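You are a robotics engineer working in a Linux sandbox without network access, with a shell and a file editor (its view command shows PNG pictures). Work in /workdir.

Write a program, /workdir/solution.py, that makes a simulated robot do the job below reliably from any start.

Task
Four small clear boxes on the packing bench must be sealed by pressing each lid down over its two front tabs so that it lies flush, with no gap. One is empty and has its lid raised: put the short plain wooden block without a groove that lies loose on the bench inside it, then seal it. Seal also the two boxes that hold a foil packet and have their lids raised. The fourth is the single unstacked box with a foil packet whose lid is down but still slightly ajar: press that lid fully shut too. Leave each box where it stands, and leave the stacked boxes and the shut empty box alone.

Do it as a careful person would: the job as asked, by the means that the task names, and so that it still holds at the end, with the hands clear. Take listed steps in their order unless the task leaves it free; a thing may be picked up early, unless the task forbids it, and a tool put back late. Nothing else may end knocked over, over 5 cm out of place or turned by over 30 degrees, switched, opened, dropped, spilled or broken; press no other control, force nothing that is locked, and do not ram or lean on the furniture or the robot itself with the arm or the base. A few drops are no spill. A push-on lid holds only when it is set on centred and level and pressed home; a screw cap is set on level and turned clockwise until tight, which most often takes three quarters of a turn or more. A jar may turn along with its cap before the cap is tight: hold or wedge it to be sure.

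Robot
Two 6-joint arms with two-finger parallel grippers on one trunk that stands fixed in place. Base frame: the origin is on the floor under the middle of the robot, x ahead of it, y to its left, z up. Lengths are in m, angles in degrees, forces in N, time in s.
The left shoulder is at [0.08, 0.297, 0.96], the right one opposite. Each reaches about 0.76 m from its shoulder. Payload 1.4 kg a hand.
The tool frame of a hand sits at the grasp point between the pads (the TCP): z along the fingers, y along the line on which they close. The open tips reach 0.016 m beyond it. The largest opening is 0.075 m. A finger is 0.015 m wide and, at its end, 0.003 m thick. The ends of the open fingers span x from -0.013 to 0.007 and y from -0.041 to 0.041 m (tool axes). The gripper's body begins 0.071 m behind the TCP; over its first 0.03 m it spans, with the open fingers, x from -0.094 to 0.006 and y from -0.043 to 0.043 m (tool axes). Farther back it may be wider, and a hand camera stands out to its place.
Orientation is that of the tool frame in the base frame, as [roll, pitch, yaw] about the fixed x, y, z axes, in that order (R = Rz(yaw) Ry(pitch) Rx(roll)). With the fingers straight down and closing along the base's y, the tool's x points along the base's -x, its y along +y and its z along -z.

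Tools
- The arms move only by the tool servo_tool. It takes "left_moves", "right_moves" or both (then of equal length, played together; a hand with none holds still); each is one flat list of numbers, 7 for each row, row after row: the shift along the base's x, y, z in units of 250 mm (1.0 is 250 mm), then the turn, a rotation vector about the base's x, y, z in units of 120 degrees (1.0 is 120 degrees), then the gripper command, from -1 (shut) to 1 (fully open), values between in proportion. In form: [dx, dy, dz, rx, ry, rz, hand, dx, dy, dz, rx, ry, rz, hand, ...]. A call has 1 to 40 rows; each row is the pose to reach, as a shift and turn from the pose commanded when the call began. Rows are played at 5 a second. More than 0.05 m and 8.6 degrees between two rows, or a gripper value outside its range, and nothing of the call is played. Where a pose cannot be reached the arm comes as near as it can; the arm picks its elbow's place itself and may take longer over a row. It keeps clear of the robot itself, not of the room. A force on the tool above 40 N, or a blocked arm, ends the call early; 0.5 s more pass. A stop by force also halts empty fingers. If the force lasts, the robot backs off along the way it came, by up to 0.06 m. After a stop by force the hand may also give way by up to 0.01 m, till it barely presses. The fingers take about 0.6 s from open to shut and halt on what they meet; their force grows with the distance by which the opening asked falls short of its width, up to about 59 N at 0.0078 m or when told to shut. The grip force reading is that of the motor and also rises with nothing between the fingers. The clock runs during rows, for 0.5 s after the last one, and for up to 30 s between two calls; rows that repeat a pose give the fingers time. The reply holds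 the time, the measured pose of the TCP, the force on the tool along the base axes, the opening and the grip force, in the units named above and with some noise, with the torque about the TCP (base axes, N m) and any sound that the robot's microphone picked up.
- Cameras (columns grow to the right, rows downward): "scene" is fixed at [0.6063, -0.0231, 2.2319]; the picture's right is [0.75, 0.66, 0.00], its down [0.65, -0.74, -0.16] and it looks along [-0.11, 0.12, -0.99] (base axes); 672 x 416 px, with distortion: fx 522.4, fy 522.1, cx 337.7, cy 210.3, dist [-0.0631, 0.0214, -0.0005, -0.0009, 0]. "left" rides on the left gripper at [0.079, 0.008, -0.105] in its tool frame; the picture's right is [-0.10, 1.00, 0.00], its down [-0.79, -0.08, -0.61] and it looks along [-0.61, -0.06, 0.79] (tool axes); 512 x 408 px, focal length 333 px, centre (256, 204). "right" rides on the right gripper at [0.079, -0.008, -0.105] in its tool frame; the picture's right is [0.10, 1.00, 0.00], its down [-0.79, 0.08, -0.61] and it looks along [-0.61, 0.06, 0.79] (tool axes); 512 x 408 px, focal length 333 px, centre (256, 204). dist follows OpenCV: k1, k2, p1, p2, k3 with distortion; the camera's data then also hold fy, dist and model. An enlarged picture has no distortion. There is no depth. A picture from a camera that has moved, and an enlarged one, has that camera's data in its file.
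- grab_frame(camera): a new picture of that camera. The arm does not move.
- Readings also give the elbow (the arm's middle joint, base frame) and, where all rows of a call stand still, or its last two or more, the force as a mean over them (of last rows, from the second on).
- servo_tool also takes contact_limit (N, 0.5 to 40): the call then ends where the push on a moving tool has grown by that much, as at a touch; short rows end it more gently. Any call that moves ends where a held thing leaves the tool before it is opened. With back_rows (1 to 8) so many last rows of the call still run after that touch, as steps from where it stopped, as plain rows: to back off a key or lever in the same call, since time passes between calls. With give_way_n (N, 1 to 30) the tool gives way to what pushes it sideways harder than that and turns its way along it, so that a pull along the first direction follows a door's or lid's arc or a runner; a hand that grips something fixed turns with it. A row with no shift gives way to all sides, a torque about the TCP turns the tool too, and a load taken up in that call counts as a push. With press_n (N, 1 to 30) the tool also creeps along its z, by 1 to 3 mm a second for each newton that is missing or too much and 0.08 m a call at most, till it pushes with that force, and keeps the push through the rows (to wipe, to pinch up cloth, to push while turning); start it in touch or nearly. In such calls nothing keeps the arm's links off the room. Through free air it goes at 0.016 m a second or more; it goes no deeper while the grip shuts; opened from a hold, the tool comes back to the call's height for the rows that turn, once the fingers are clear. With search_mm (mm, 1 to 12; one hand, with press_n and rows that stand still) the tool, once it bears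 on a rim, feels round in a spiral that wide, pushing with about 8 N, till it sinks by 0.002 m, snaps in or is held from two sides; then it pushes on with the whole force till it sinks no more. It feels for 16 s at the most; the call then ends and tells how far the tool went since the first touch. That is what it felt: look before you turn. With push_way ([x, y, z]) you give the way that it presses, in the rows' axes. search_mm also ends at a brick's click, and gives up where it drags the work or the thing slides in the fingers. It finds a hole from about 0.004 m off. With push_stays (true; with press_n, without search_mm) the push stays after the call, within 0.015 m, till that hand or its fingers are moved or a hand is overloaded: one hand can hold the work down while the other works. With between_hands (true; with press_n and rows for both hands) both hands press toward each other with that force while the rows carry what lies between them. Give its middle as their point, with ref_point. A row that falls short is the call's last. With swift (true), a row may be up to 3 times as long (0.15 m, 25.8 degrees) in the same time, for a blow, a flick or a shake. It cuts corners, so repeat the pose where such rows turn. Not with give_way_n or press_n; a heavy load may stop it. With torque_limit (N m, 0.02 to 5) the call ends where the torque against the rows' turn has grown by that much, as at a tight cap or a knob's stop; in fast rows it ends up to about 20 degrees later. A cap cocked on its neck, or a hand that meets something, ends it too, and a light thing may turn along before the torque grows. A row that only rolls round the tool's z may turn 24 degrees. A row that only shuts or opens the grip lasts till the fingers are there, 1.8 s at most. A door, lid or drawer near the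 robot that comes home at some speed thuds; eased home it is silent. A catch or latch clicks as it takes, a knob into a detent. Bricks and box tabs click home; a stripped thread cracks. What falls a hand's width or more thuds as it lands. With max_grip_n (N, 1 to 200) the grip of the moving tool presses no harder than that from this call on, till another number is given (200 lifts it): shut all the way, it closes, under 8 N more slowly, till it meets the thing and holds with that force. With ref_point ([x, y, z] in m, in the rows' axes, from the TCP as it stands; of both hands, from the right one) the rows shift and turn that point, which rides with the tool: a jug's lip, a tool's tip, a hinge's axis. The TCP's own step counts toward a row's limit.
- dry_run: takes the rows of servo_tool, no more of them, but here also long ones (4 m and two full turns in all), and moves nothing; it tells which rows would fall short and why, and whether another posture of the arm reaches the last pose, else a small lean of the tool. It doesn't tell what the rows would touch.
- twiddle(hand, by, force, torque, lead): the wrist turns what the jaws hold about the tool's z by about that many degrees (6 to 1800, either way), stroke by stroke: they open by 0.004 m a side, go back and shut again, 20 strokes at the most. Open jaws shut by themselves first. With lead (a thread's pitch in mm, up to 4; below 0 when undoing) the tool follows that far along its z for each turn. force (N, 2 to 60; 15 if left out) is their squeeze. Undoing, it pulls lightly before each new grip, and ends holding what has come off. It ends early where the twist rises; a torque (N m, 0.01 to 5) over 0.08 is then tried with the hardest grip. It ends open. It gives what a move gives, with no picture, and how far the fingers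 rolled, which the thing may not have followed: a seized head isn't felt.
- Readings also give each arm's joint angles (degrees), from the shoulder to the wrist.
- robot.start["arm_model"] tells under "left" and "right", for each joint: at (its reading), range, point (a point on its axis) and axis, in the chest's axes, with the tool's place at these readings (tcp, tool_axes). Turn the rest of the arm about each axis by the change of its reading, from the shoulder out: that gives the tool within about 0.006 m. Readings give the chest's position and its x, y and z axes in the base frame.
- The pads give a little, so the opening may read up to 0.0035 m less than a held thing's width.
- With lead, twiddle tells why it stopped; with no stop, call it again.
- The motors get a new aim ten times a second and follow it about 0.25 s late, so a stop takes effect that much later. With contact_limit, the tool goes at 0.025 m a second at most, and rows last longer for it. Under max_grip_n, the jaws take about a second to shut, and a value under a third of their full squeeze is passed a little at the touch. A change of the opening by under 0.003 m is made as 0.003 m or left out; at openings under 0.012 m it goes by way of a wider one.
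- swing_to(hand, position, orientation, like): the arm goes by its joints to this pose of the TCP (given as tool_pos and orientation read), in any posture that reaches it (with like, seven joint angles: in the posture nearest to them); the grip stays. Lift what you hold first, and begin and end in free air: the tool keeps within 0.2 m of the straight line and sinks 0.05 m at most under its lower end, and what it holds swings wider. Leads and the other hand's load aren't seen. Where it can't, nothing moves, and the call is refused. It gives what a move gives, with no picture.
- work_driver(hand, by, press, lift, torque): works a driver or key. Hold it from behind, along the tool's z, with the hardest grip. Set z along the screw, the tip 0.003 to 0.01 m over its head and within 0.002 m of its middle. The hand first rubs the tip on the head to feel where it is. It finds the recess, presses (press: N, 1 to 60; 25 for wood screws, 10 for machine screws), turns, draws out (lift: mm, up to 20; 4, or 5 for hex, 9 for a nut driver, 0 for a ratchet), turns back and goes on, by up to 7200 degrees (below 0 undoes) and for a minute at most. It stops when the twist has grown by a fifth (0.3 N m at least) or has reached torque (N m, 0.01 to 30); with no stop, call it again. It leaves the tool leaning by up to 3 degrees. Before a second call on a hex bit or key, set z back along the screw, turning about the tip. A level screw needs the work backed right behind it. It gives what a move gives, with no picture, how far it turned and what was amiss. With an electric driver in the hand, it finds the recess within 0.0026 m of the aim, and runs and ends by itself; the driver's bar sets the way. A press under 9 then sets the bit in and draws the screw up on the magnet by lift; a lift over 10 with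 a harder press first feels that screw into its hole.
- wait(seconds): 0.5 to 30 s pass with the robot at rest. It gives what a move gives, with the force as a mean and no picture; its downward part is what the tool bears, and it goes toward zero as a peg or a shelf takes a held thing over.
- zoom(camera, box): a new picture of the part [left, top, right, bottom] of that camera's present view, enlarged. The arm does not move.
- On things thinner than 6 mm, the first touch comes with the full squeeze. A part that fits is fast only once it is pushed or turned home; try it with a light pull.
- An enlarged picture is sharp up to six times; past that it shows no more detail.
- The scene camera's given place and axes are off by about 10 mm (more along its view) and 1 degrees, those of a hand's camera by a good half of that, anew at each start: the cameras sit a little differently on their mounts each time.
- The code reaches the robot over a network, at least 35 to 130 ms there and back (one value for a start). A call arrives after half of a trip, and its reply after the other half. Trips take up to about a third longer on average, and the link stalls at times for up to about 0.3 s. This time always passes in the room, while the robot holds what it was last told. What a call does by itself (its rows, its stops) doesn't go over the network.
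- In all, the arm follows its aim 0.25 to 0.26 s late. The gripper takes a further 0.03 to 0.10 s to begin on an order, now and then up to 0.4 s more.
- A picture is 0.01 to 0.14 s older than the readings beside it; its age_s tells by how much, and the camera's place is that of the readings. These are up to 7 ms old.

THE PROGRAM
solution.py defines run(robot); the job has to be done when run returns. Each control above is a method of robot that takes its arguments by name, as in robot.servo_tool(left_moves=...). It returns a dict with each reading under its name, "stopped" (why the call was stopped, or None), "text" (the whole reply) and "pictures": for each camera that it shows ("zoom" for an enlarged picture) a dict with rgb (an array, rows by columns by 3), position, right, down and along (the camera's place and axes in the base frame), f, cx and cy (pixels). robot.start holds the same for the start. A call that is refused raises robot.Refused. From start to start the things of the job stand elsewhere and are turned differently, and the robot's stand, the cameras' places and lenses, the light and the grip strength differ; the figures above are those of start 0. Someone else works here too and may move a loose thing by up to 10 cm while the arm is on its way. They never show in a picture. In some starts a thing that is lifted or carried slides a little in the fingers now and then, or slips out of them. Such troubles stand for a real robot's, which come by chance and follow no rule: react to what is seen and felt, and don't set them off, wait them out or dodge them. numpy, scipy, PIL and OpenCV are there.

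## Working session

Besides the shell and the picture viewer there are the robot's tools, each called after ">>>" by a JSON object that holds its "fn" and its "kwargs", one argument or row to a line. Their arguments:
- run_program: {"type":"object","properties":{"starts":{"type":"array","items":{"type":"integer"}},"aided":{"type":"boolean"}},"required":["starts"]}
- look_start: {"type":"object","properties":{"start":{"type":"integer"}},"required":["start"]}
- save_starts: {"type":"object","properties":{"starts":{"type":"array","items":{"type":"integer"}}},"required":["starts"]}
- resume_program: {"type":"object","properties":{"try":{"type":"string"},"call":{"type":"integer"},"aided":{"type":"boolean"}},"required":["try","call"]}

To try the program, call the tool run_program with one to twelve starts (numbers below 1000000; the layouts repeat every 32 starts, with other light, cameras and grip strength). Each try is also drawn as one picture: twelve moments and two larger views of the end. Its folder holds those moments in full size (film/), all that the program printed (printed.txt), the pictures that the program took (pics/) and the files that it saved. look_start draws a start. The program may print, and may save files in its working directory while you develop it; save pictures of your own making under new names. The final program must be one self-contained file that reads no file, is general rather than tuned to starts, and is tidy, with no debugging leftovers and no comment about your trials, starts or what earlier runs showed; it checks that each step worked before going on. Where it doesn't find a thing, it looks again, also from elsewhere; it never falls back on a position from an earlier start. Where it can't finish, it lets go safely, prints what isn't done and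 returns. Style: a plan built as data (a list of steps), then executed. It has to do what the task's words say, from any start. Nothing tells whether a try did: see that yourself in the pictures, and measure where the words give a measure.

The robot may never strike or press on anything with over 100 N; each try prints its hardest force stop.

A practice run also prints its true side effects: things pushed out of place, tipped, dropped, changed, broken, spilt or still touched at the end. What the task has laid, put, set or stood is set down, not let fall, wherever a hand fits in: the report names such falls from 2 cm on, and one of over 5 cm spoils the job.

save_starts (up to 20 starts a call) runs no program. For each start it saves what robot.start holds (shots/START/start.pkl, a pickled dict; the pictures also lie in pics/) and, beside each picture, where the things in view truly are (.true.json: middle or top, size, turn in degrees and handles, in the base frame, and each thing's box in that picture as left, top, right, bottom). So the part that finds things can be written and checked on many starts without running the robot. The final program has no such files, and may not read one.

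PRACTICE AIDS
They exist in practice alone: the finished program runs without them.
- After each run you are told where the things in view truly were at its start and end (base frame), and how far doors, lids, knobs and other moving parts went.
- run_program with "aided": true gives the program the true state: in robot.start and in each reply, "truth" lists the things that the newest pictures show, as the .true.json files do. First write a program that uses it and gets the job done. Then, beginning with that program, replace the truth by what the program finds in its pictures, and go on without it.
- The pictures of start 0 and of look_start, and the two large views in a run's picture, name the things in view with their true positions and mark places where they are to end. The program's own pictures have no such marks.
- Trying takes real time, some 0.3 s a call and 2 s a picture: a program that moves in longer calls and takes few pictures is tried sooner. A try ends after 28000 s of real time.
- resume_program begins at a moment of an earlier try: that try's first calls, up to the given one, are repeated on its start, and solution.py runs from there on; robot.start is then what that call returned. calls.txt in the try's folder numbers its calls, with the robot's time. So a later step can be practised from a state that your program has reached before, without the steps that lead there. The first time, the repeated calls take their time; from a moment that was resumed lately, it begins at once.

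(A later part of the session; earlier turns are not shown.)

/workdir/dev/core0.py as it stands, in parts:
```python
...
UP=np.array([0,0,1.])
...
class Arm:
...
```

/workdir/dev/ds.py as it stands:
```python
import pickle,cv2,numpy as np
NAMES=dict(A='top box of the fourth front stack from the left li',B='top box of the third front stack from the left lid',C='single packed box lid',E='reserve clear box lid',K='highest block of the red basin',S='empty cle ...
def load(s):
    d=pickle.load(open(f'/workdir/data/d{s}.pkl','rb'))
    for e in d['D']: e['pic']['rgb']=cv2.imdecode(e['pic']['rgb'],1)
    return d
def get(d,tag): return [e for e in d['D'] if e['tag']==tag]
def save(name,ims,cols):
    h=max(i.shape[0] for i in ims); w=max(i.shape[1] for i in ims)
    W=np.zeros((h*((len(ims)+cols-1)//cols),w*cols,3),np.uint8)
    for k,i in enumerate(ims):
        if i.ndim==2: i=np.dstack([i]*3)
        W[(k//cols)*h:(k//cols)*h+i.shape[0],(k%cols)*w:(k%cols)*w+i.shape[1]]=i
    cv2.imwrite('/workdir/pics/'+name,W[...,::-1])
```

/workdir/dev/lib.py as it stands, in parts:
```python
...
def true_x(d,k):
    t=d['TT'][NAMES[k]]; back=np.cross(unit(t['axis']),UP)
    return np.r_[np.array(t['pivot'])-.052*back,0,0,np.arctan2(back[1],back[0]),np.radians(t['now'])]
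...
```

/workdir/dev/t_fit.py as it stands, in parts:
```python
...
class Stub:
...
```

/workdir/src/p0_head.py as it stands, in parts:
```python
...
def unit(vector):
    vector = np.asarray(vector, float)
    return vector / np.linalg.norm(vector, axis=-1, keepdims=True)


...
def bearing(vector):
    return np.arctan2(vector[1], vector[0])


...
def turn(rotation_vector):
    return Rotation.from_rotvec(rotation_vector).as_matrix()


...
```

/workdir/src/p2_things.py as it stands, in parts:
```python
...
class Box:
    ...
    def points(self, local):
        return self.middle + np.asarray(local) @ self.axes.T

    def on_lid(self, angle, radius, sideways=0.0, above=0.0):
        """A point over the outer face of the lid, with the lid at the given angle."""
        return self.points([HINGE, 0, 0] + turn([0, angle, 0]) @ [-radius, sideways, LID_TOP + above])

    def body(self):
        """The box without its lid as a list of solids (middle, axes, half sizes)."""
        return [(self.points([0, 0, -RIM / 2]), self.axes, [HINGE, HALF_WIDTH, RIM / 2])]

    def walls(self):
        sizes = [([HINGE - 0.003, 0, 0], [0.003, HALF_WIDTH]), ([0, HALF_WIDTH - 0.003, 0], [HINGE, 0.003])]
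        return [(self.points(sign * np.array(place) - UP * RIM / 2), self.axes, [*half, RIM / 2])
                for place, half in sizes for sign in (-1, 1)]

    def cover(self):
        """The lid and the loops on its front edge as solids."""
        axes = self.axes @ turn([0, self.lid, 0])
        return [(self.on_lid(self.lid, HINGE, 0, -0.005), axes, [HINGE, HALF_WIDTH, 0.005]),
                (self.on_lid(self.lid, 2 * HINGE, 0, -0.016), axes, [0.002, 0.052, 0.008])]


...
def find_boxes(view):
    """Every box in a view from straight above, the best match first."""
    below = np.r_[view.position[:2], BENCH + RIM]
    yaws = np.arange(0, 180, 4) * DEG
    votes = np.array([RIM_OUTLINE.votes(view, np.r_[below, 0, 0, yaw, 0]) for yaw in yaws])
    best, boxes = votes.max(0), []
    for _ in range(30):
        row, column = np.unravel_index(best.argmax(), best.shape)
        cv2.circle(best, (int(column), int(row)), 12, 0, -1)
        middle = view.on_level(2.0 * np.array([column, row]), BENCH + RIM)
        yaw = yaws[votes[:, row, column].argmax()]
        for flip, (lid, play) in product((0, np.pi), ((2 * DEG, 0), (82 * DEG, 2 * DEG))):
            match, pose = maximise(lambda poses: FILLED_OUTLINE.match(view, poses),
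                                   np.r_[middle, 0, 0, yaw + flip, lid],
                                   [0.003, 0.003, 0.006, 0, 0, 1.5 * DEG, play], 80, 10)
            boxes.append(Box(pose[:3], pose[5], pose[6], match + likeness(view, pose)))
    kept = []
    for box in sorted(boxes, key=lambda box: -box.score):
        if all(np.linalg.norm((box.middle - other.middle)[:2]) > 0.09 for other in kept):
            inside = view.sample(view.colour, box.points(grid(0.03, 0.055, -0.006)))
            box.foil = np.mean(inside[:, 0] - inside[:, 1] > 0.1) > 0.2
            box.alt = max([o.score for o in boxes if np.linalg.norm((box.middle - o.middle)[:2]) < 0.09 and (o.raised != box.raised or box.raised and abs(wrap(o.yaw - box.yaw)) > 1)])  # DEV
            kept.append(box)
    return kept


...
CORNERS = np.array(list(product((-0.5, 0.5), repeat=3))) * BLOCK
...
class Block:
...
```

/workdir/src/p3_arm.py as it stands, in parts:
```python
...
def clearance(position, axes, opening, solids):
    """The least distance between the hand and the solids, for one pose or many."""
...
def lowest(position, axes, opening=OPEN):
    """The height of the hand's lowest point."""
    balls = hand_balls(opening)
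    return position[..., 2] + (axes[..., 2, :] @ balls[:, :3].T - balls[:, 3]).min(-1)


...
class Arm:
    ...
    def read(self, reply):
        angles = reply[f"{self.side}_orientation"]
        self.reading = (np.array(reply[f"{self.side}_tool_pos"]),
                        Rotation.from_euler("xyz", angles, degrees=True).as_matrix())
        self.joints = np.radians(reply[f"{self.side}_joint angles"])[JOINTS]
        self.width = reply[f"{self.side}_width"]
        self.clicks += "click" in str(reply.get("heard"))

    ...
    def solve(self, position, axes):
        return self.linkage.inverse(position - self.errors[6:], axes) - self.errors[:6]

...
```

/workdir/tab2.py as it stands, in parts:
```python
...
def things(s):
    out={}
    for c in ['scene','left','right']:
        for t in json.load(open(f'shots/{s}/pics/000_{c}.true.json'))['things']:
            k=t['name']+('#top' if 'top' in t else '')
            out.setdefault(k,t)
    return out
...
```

View /workdir/pics/m0.png

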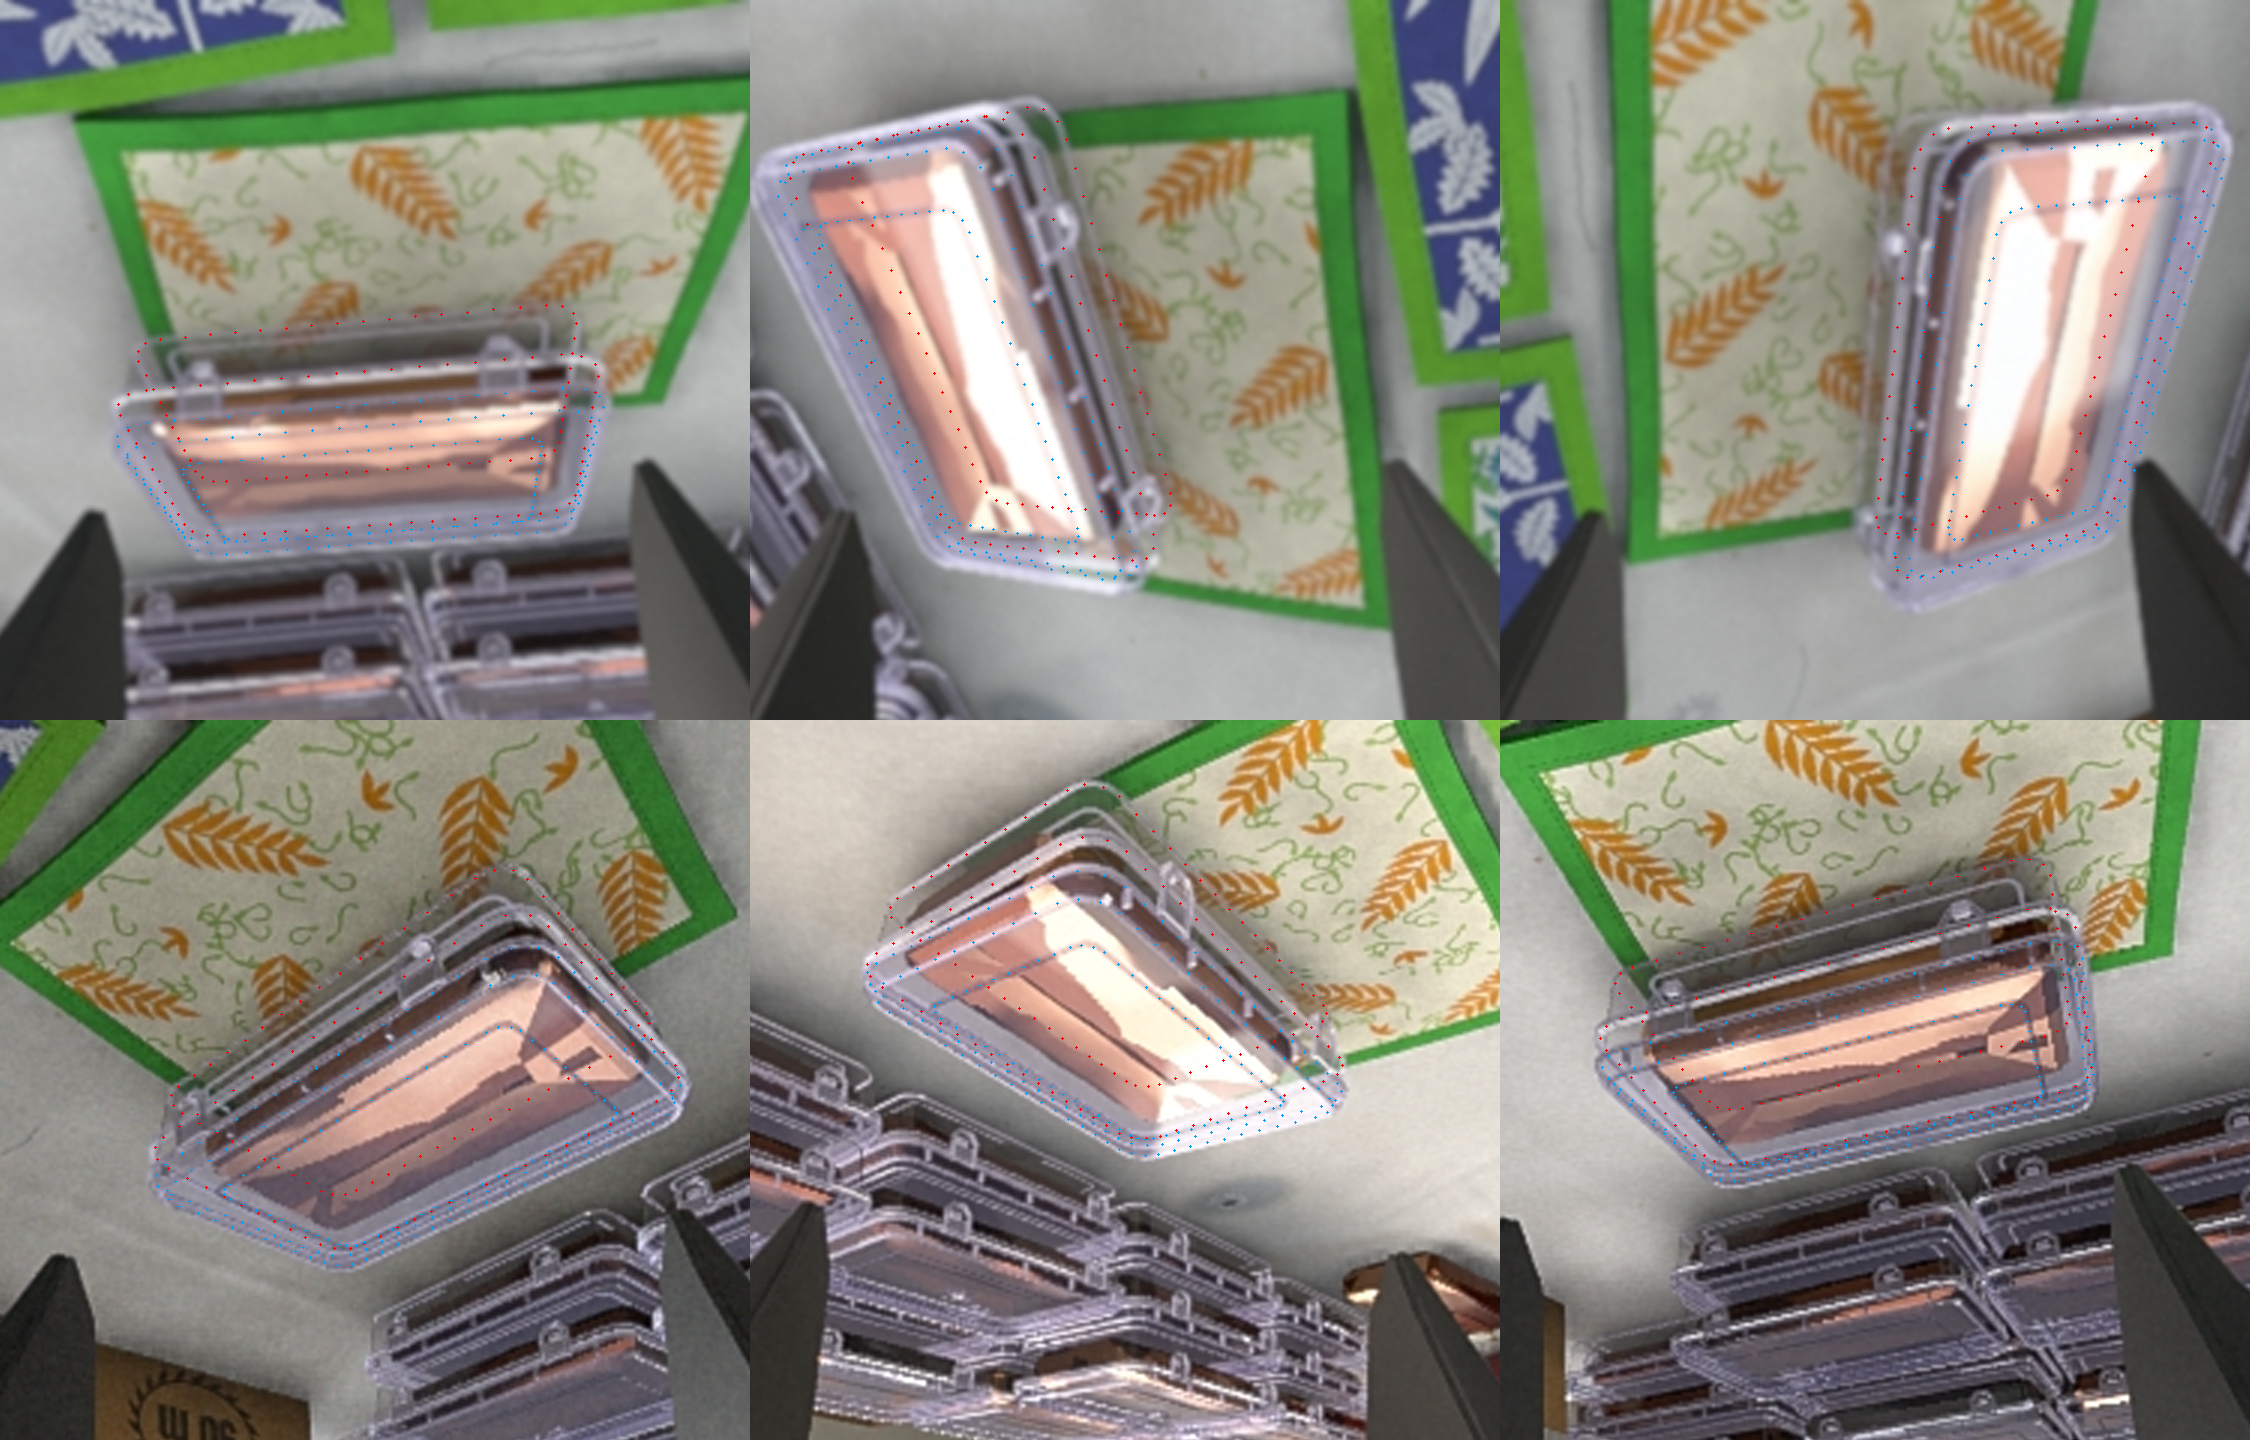

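```bash
cd /workdir/src && python3 - <<'E'
s=open('p2_things.py').read()
a=s.index("            box.alt ="); b=s.index("    return kept")
s=s[:a]+'''            if np.mean(inside[:, 2] - inside[:, 0] > 0.3) < 0.2:      # a blue print is no box
                kept.append(box)
'''+s[b:]
open('p2_things.py','w').write(s)
E
cat > p4_plan.py <<'E'
# ---------------------------------------------------------------- choosing poses

IMPOSSIBLE = 1000.0                         # the cost of a pose that is out of reach
AROUND_BLOCK, OFF_BLOCK = 0.048, 0.036      # openings to take the block and to let it go
SWEEP_RADIUS = 0.084                        # from the hinge to where a raised lid is pushed over


@dataclass
class Choice:
    cost: float
    position: np.ndarray
    axes: np.ndarray
    detail: object = None

    def moved(self, shift):
        return self.position + shift, self.axes


def cheapest(costs, positions, axes, details=None):
    best = int(np.argmin(costs))
    return Choice(costs[best], positions[best], axes[best], None if details is None else details[best])


def options(*values):
    """All combinations of the values, as one array for each."""
    return np.array(list(product(*values)), float).T


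def pointing(arm, target, tilt, lean, roll):
    """Tool axes that point down, tilted away from the arm's base, leant aside and rolled (degrees)."""
    angles = np.column_stack([180 - tilt, lean, roll])
    return turn(UP * bearing(target - arm.linkage.base)) @ Rotation.from_euler("YXZ", angles, degrees=True).as_matrix()


def strain(arm, position, axes, opening, solids):
    """The cost of coming near a joint's limit, the bench or a solid."""
    margin = arm.margin(position, axes)
    gap = np.minimum(clearance(position, axes, opening, solids), lowest(position, axes, opening) - BENCH + 0.009)
    return (np.square(np.clip(6 - margin / DEG, 0, 6) / 3) + IMPOSSIBLE * (margin < 0)
            + np.square(np.maximum(0.012 - gap, 0) / 0.005))


def effort(arm, position, axes):
    return np.linalg.norm(arm.solve(position, axes) - arm.joints, axis=-1) / (150 * DEG)


def choose_lookout(arm, box, used):
    """A pose from which the hand's camera sees a box steeply from the front, and not along a used way."""
    tilt, lean, roll = options(range(-15, 75, 5), range(-45, 46, 15), range(-110, 111, 10))
    axes, mount = pointing(arm, box.middle, tilt, lean, roll), arm.camera.mount
    ways = axes @ unit(mount.axes @ [0, -0.27, 1])
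    position = box.middle - axes @ mount.position
    distance = np.maximum((SAFE_HEIGHT - lowest(position, axes)) / np.maximum(-ways[:, 2], 0.1), 0.25)
    position = position - distance[:, None] * ways
    cost = np.arccos(ways @ box.axes @ unit([0.45, 0, -1])) / (20 * DEG) + distance / 0.06
    cost += strain(arm, position, axes, OPEN, [DECK]) + effort(arm, position, axes)
    cost += sum(5 * (ways @ way > np.cos(15 * DEG)) for way in used)
    return cheapest(cost, position, axes, ways)


def choose_sweep(arm, box, solids):
    """A pose with the shut fingertips behind a raised lid; the detail is their place along the hinge."""
    choices = []
    tilt, lean, roll = options(range(-10, 65, 5), range(-30, 31, 15), range(-105, 106, 15))
    axes = pointing(arm, box.middle, tilt, lean, roll)
    for sideways, gap in product((-0.045, 0, 0.045), (0.018, 0.028, 0.04)):
        behind, *on_the_way = (box.on_lid(angle, SWEEP_RADIUS, sideways, above) - axes @ TIP
                               for angle, above in ((box.lid, gap), (50 * DEG, 0), (15 * DEG, 0)))
        cost = np.hypot(tilt, lean) / 30 + abs(sideways) / 0.04 + gap / 0.02 + effort(arm, behind, axes)
        cost += strain(arm, behind - 0.004 * box.axes[:, 0], axes, SHUT, solids + box.cover())
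        cost += sum(strain(arm, position, axes, SHUT, solids + box.body()) for position in on_the_way)
        choices.append(cheapest(cost, behind, axes, [sideways] * len(cost)))
    return min(choices, key=lambda choice: choice.cost)


def choose_press(arm, box, radius, solids):
    """The steepest pose with the shut fingertips on the lid, at a given distance from the hinge."""
    tilt, lean, roll, sideways = options(range(0, 82, 2), range(-12, 13, 4), range(-105, 106, 15), (-0.015, 0, 0.015))
    axes = pointing(arm, box.middle, tilt, lean, roll)
    position = box.on_lid(box.lid, radius) + sideways[:, None] * box.axes[:, 1] - axes @ TIP
    cost = tilt / 15 + abs(lean) / 20 + abs(sideways) / 0.03 + effort(arm, position, axes)
    cost += 1.5 * (1 - abs(axes[:, :, 0] @ box.axes[:, 1]))
    cost += strain(arm, position - 0.003 * UP, axes, SHUT, solids + box.body())
    return cheapest(cost, position, axes)


def choose_laying(arm, box, held, solids):
    """The pose that lays the held block (given in tool axes) on a box's floor, leaning away from the lid."""
    end, lean, skew, back = options((-90, 90), range(10, 55, 5), range(-20, 21, 10), (-0.014, -0.007, 0, 0.007, 0.014))
    lying = box.axes @ Rotation.from_euler("ZYZ", np.column_stack([skew, -lean, end]), degrees=True).as_matrix()
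    corners = CORNERS @ lying.swapaxes(1, 2) @ box.axes
    middle = box.points(np.column_stack([back, 0 * back, 0.004 - RIM - corners[..., 2].min(1)]))
    axes = lying @ held.axes.T
    position = middle - axes @ held.middle
    solids = solids + box.walls() + box.cover()
    room = HINGE - 0.008 - abs(back) - corners[..., 0].max(1)
    cost = lean / 30 + abs(skew) / 20 + np.square(np.maximum(0.018 - room, 0) / 0.005)
    cost += strain(arm, position, axes, OFF_BLOCK, solids) + strain(arm, position + 0.04 * UP, axes, OFF_BLOCK, solids)
    return cheapest(cost + 0.5 * effort(arm, position, axes), position, axes)


def backing_off(axes):
    """The way back from a grasp that keeps the block in the hand camera's view."""
    return axes @ [0.3, 0, -1]


def choose_grasp(arm, block, box, solids):
    """A grasp across the block that also suits laying it in the box; the detail is the block in tool axes."""
    choices = []
    end, lean = options((0, 180), (-30, -15, 0, 15, 30))
    lying = block.axes @ Rotation.from_euler("ZX", np.column_stack([end, lean]), degrees=True).as_matrix()
    for pitch, along in product(np.arange(-40, 41, 10) * DEG, (-0.018, 0, 0.018)):
        in_hand = turn([0, np.pi - pitch, 0]).T
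        held = Block(TIP - in_hand @ [along, 0, 0.005 * (1 + abs(np.sin(pitch))) - BLOCK[2] / 2], in_hand)
        axes = lying @ in_hand.T
        position = block.middle - axes @ held.middle + UP * 0.012 * abs(np.sin(lean * DEG))[:, None]
        hover = position + 0.05 * backing_off(axes)
        around = solids + box.walls() + box.cover()
        cost = abs(pitch) / (25 * DEG) + abs(along) / 0.015 + abs(lean) / 10 + effort(arm, position, axes)
        cost += strain(arm, position, axes, AROUND_BLOCK, around) + choose_laying(arm, box, held, solids).cost
        cost += sum(strain(arm, hover + rise * UP, axes, OPEN, around) for rise in (0, 0.05))
        choices.append(cheapest(cost, position, axes, [held] * len(cost)))
    return min(choices, key=lambda choice: choice.cost)


E
cat > /workdir/dev/t_plan.py <<'E'
import sys,time,os; sys.path.insert(0,'/workdir/dev'); sys.path.insert(0,'/workdir'); os.chdir('/workdir')
from lib import *
from tab2 import things
from t_fit import Stub
def world(s):
    d=dict(TT=things(s)); B={}
    for k in 'EABC': x=true_x(d,k); B[k]=Box(x[:3],x[5],x[6])
    t=d['TT'][NAMES['K']]; return B,Block(np.array(t['centre']),turn(UP*t['yaw']*DEG))
def sol(B,k): return [DECK]+[x for j,b in B.items() if j!=k for x in b.body()+b.cover()]
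def tl(c): return np.arccos(-c.axes[2,2].clip(-1,1))/DEG
if __name__=='__main__':
  for s in range(32):
    r=Stub(s); arms=[Arm(r,k) for k in ('left','right')]; B,K=world(s); t=time.time()
    a,g=min(((a,choose_grasp(a,K,B['E'],sol(B,'E'))) for a in arms),key=lambda x:x[1].cost); l=choose_laying(a,B['E'],g.detail,sol(B,'E'))
    o='%2d %s grasp c%.1f t%.0f gap%.0f lay c%.1f t%.0f gap%.0f'%(s,a.side[0],g.cost,tl(g),1000*clearance(g.position,g.axes,AROUND_BLOCK,sol(B,'')),l.cost,tl(l),1000*clearance(l.position,l.axes,OFF_BLOCK,B['E'].walls()+B['E'].cover()))
    for k in 'EABC':
        o+=' | '+k
        if k!='C':
            a,c=min(((a,choose_sweep(a,B[k],sol(B,k))) for a in arms),key=lambda x:x[1].cost); o+=' sw %s c%.1f t%.0f s%.0f'%(a.side[0],c.cost,tl(c),c.detail*1000); B[k].lid=3.8*DEG
        a,c=min(((a,choose_press(a,B[k],.072,sol(B,k))) for a in arms),key=lambda x:x[1].cost); o+=' pr %s t%.0f'%(a.side[0],tl(c))
    print(o,'c%.1f'%c.cost,np.round(a.solve(c.position,c.axes)/DEG)[1:],'%.0fs'%(time.time()-t),flush=True)
E
cd /workdir/dev; python3 t_plan.py
```

```text
 0 r grasp c3.8 t0 gap109 lay c1.9 t35 gap10 | E sw l c4.7 t56 s0 pr r t28 | A sw l c1.3 t0 s0 pr l t0 | B sw l c2.0 t10 s0 pr l t0 | C pr l t36 c4.3 [ 78.  28.  38.  88. 102.] 18s
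 1 l grasp c2.7 t20 gap49 lay c1.2 t28 gap11 | E sw l c3.2 t30 s0 pr l t12 | A sw l c1.6 t0 s0 pr l t0 | B sw l c1.7 t0 s0 pr l t0 | C pr l t52 c5.4 [82. 29. 17. 87. 88.] 17s
 2 r grasp c3.6 t15 gap60 lay c1.4 t25 gap10 | E sw l c7.0 t52 s45 pr r t20 | A sw l c1.5 t0 s0 pr l t0 | B sw l c2.3 t5 s0 pr l t2 | C pr l t52 c5.5 [81. 31. 15. 87. 88.] 17s
 3 r grasp c2.2 t10 gap22 lay c1.4 t18 gap9 | E sw r c1.8 t0 s0 pr r t0 | A sw l c1.5 t0 s0 pr l t0 | B sw l c1.6 t0 s0 pr l t0 | C pr l t68 c6.7 [90. 28. -6. 86. 88.] 18s
 4 r grasp c1.7 t0 gap51 lay c1.2 t20 gap11 | E sw l c3.8 t50 s0 pr r t6 | A sw l c1.5 t0 s0 pr l t0 | B sw l c1.8 t5 s0 pr l t0 | C pr l t36 c4.2 [ 75.  34.  35.  88. 102.] 18s
 5 r grasp c3.5 t15 gap32 lay c1.2 t20 gap11 | E sw r c1.7 t5 s0 pr r t0 | A sw l c1.5 t0 s0 pr l t0 | B sw l c1.7 t0 s0 pr r t0 | C pr l t54 c5.6 [84. 27. 15. 87. 88.] 18s
 6 r grasp c3.1 t10 gap18 lay c1.4 t18 gap9 | E sw r c1.7 t5 s0 pr r t0 | A sw l c1.5 t0 s0 pr l t0 | B sw l c1.7 t0 s0 pr r t0 | C pr l t64 c6.3 [88. 28. -0. 87. 88.] 19s
 7 r grasp c3.3 t15 gap14 lay c1.2 t20 gap11 | E sw r c1.7 t5 s0 pr r t0 | A sw l c1.5 t0 s0 pr l t0 | B sw r c1.7 t0 s0 pr l t0 | C pr l t64 c6.3 [88. 29. -0. 87. 88.] 19s
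 8 r grasp c2.1 t0 gap59 lay c1.4 t25 gap13 | E sw l c7.0 t52 s45 pr r t18 | A sw l c1.4 t0 s0 pr l t0 | B sw l c2.3 t15 s0 pr l t2 | C pr l t48 c5.4 [ 82.  28.  22.  88. 103.] 19s
 9 r grasp c1.6 t0 gap27 lay c1.0 t20 gap11 | E sw r c1.7 t0 s0 pr r t0 | A sw r c4.5 t56 s0 pr l t28 | B sw r c2.1 t10 s0 pr r t2 | C pr r t46 c5.5 [ 81.  29.  24.  88. 103.] 18s
10 r grasp c1.8 t0 gap62 lay c1.2 t20 gap11 | E sw l c4.4 t47 s0 pr r t10 | A sw l c1.5 t0 s0 pr l t0 | B sw l c1.9 t5 s0 pr l t0 | C pr l t36 c4.2 [ 77.  31.  37.  88. 102.] 18s
11 r grasp c1.9 t0 gap82 lay c1.2 t20 gap11 | E sw r c4.2 t35 s0 pr r t8 | A sw l c1.5 t0 s0 pr l t0 | B sw l c2.0 t10 s0 pr l t0 | C pr l t38 c4.4 [ 78.  28.  35.  93. 103.] 18s
12 r grasp c3.1 t10 gap8 lay c1.4 t18 gap9 | E sw r c1.7 t5 s0 pr r t0 | A sw l c1.5 t0 s0 pr l t0 | B sw l c1.6 t0 s0 pr l t0 | C pr l t54 c5.4 [82. 32. 12. 87. 88.] 17s
13 r grasp c2.0 t0 gap42 lay c1.2 t20 gap11 | E sw r c4.1 t35 s0 pr r t6 | A sw l c1.4 t0 s0 pr l t0 | B sw l c2.0 t10 s0 pr l t0 | C pr l t38 c4.4 [ 79.  27.  36.  88. 102.] 16s
14 r grasp c3.5 t15 gap33 lay c1.2 t20 gap11 | E sw r c1.7 t0 s0 pr r t0 | A sw l c1.6 t0 s0 pr l t0 | B sw l c1.5 t0 s0 pr l t0 | C pr l t46 c4.8 [79. 32. 24. 87. 87.] 15s
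15 r grasp c2.1 t0 gap46 lay c1.5 t30 gap12 | E sw l c8.2 t56 s45 pr r t22 | A sw l c1.4 t0 s0 pr l t0 | B sw l c2.4 t15 s0 pr l t4 | C pr l t52 c5.5 [81. 31. 15. 87. 88.] 15s
16 r grasp c1.9 t0 gap22 lay c1.1 t20 gap11 | E sw r c1.7 t5 s0 pr r t0 | A sw l c1.5 t0 s0 pr l t0 | B sw l c1.6 t0 s0 pr l t0 | C pr l t46 c4.7 [80. 30. 24. 87. 87.] 15s
17 r grasp c3.3 t15 gap18 lay c1.2 t20 gap11 | E sw r c1.7 t0 s0 pr r t0 | A sw l c1.5 t0 s0 pr l t0 | B sw l c1.6 t0 s0 pr l t0 | C pr l t50 c5.0 [82. 29. 20. 87. 87.] 15s
18 r grasp c2.0 t0 gap35 lay c1.2 t20 gap11 | E sw r c6.5 t40 s45 pr r t16 | A sw l c1.5 t0 s0 pr l t0 | B sw l c2.5 t10 s0 pr r t0 | C pr l t58 c6.0 [84. 31.  7. 87. 88.] 15s
19 r grasp c2.0 t0 gap10 lay c1.2 t20 gap11 | E sw r c3.8 t30 s0 pr r t2 | A sw l c1.5 t0 s0 pr l t0 | B sw l c1.9 t10 s0 pr l t0 | C pr l t34 c4.0 [ 77.  28.  40.  88. 102.] 15s
20 r grasp c2.7 t10 gap72 lay c1.8 t36 gap10 | E sw l c3.4 t30 s0 pr l t14 | A sw l c1.5 t0 s0 pr l t0 | B sw l c1.5 t0 s0 pr l t0 | C pr l t52 c5.3 [ 81.  32.  15.  94. -87.] 15s
21 r grasp c3.2 t10 gap16 lay c1.2 t22 gap11 | E sw r c1.8 t0 s0 pr r t0 | A sw l c1.6 t0 s0 pr l t0 | B sw r c1.6 t0 s0 pr r t0 | C pr r t64 c6.5 [ 88.  29.  -0.  94. -88.] 15s
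22 r grasp c5.1 t18 gap12 lay c1.2 t22 gap11 | E sw r c1.7 t0 s0 pr r t0 | A sw l c1.5 t0 s0 pr l t0 | B sw l c1.6 t0 s0 pr l t0 | C pr l t50 c5.0 [80. 32. 18. 87. 87.] 15s
23 r grasp c1.6 t0 gap17 lay c1.2 t20 gap11 | E sw r c1.8 t0 s0 pr r t0 | A sw l c1.5 t0 s0 pr l t0 | B sw l c1.6 t0 s0 pr l t0 | C pr l t56 c5.6 [83. 30. 10. 87. 88.] 15s
24 l grasp c3.4 t15 gap10 lay c1.1 t20 gap11 | E sw r c1.6 t0 s0 pr r t0 | A sw l c1.5 t0 s0 pr l t0 | B sw l c1.7 t0 s0 pr l t0 | C pr l t54 c5.4 [81. 34. 11. 87. 88.] 15s
25 r grasp c7.0 t20 gap3 lay c2.5 t28 gap8 | E sw r c1.7 t0 s0 pr r t0 | A sw l c1.5 t0 s0 pr l t0 | B sw l c1.6 t0 s0 pr l t0 | C pr l t48 c4.9 [80. 31. 21. 87. 87.] 15s
26 r grasp c1.8 t0 gap97 lay c1.2 t20 gap11 | E sw l c4.4 t47 s0 pr r t10 | A sw l c1.5 t0 s0 pr l t0 | B sw l c1.8 t5 s0 pr l t0 | C pr l t34 c4.0 [ 75.  34.  38.  88. 102.] 15s
27 r grasp c3.5 t15 gap32 lay c1.2 t20 gap11 | E sw r c1.7 t0 s0 pr r t0 | A sw l c1.5 t0 s0 pr l t0 | B sw l c1.7 t0 s0 pr l t0 | C pr l t62 c6.1 [86. 30.  2. 87. 88.] 15s
28 r grasp c5.6 t30 gap11 lay c1.2 t20 gap11 | E sw r c1.6 t0 s0 pr r t0 | A sw l c1.6 t0 s0 pr l t0 | B sw l c1.6 t0 s0 pr r t0 | C pr l t50 c5.0 [82. 28. 20. 87. 88.] 14s
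29 r grasp c3.6 t15 gap10 lay c1.2 t20 gap11 | E sw r c1.7 t0 s0 pr r t0 | A sw l c1.5 t0 s0 pr l t0 | B sw l c1.7 t0 s0 pr r t0 | C pr l t50 c5.1 [83. 27. 20. 87. 87.] 15s
30 r grasp c2.2 t0 gap58 lay c1.4 t30 gap12 | E sw l c5.1 t60 s0 pr r t22 | A sw l c1.4 t0 s0 pr l t0 | B sw l c2.3 t5 s0 pr l t0 | C pr l t50 c5.3 [82. 28. 20. 87. 88.] 15s
31 l grasp c1.6 t0 gap41 lay c1.1 t20 gap11 | E sw r c1.6 t0 s0 pr r t0 | A sw l c3.2 t33 s0 pr l t6 | B sw r c1.9 t5 s0 pr l t0 | C pr r t52 c5.8 [83. 27. 18. 88. 88.] 16s
```

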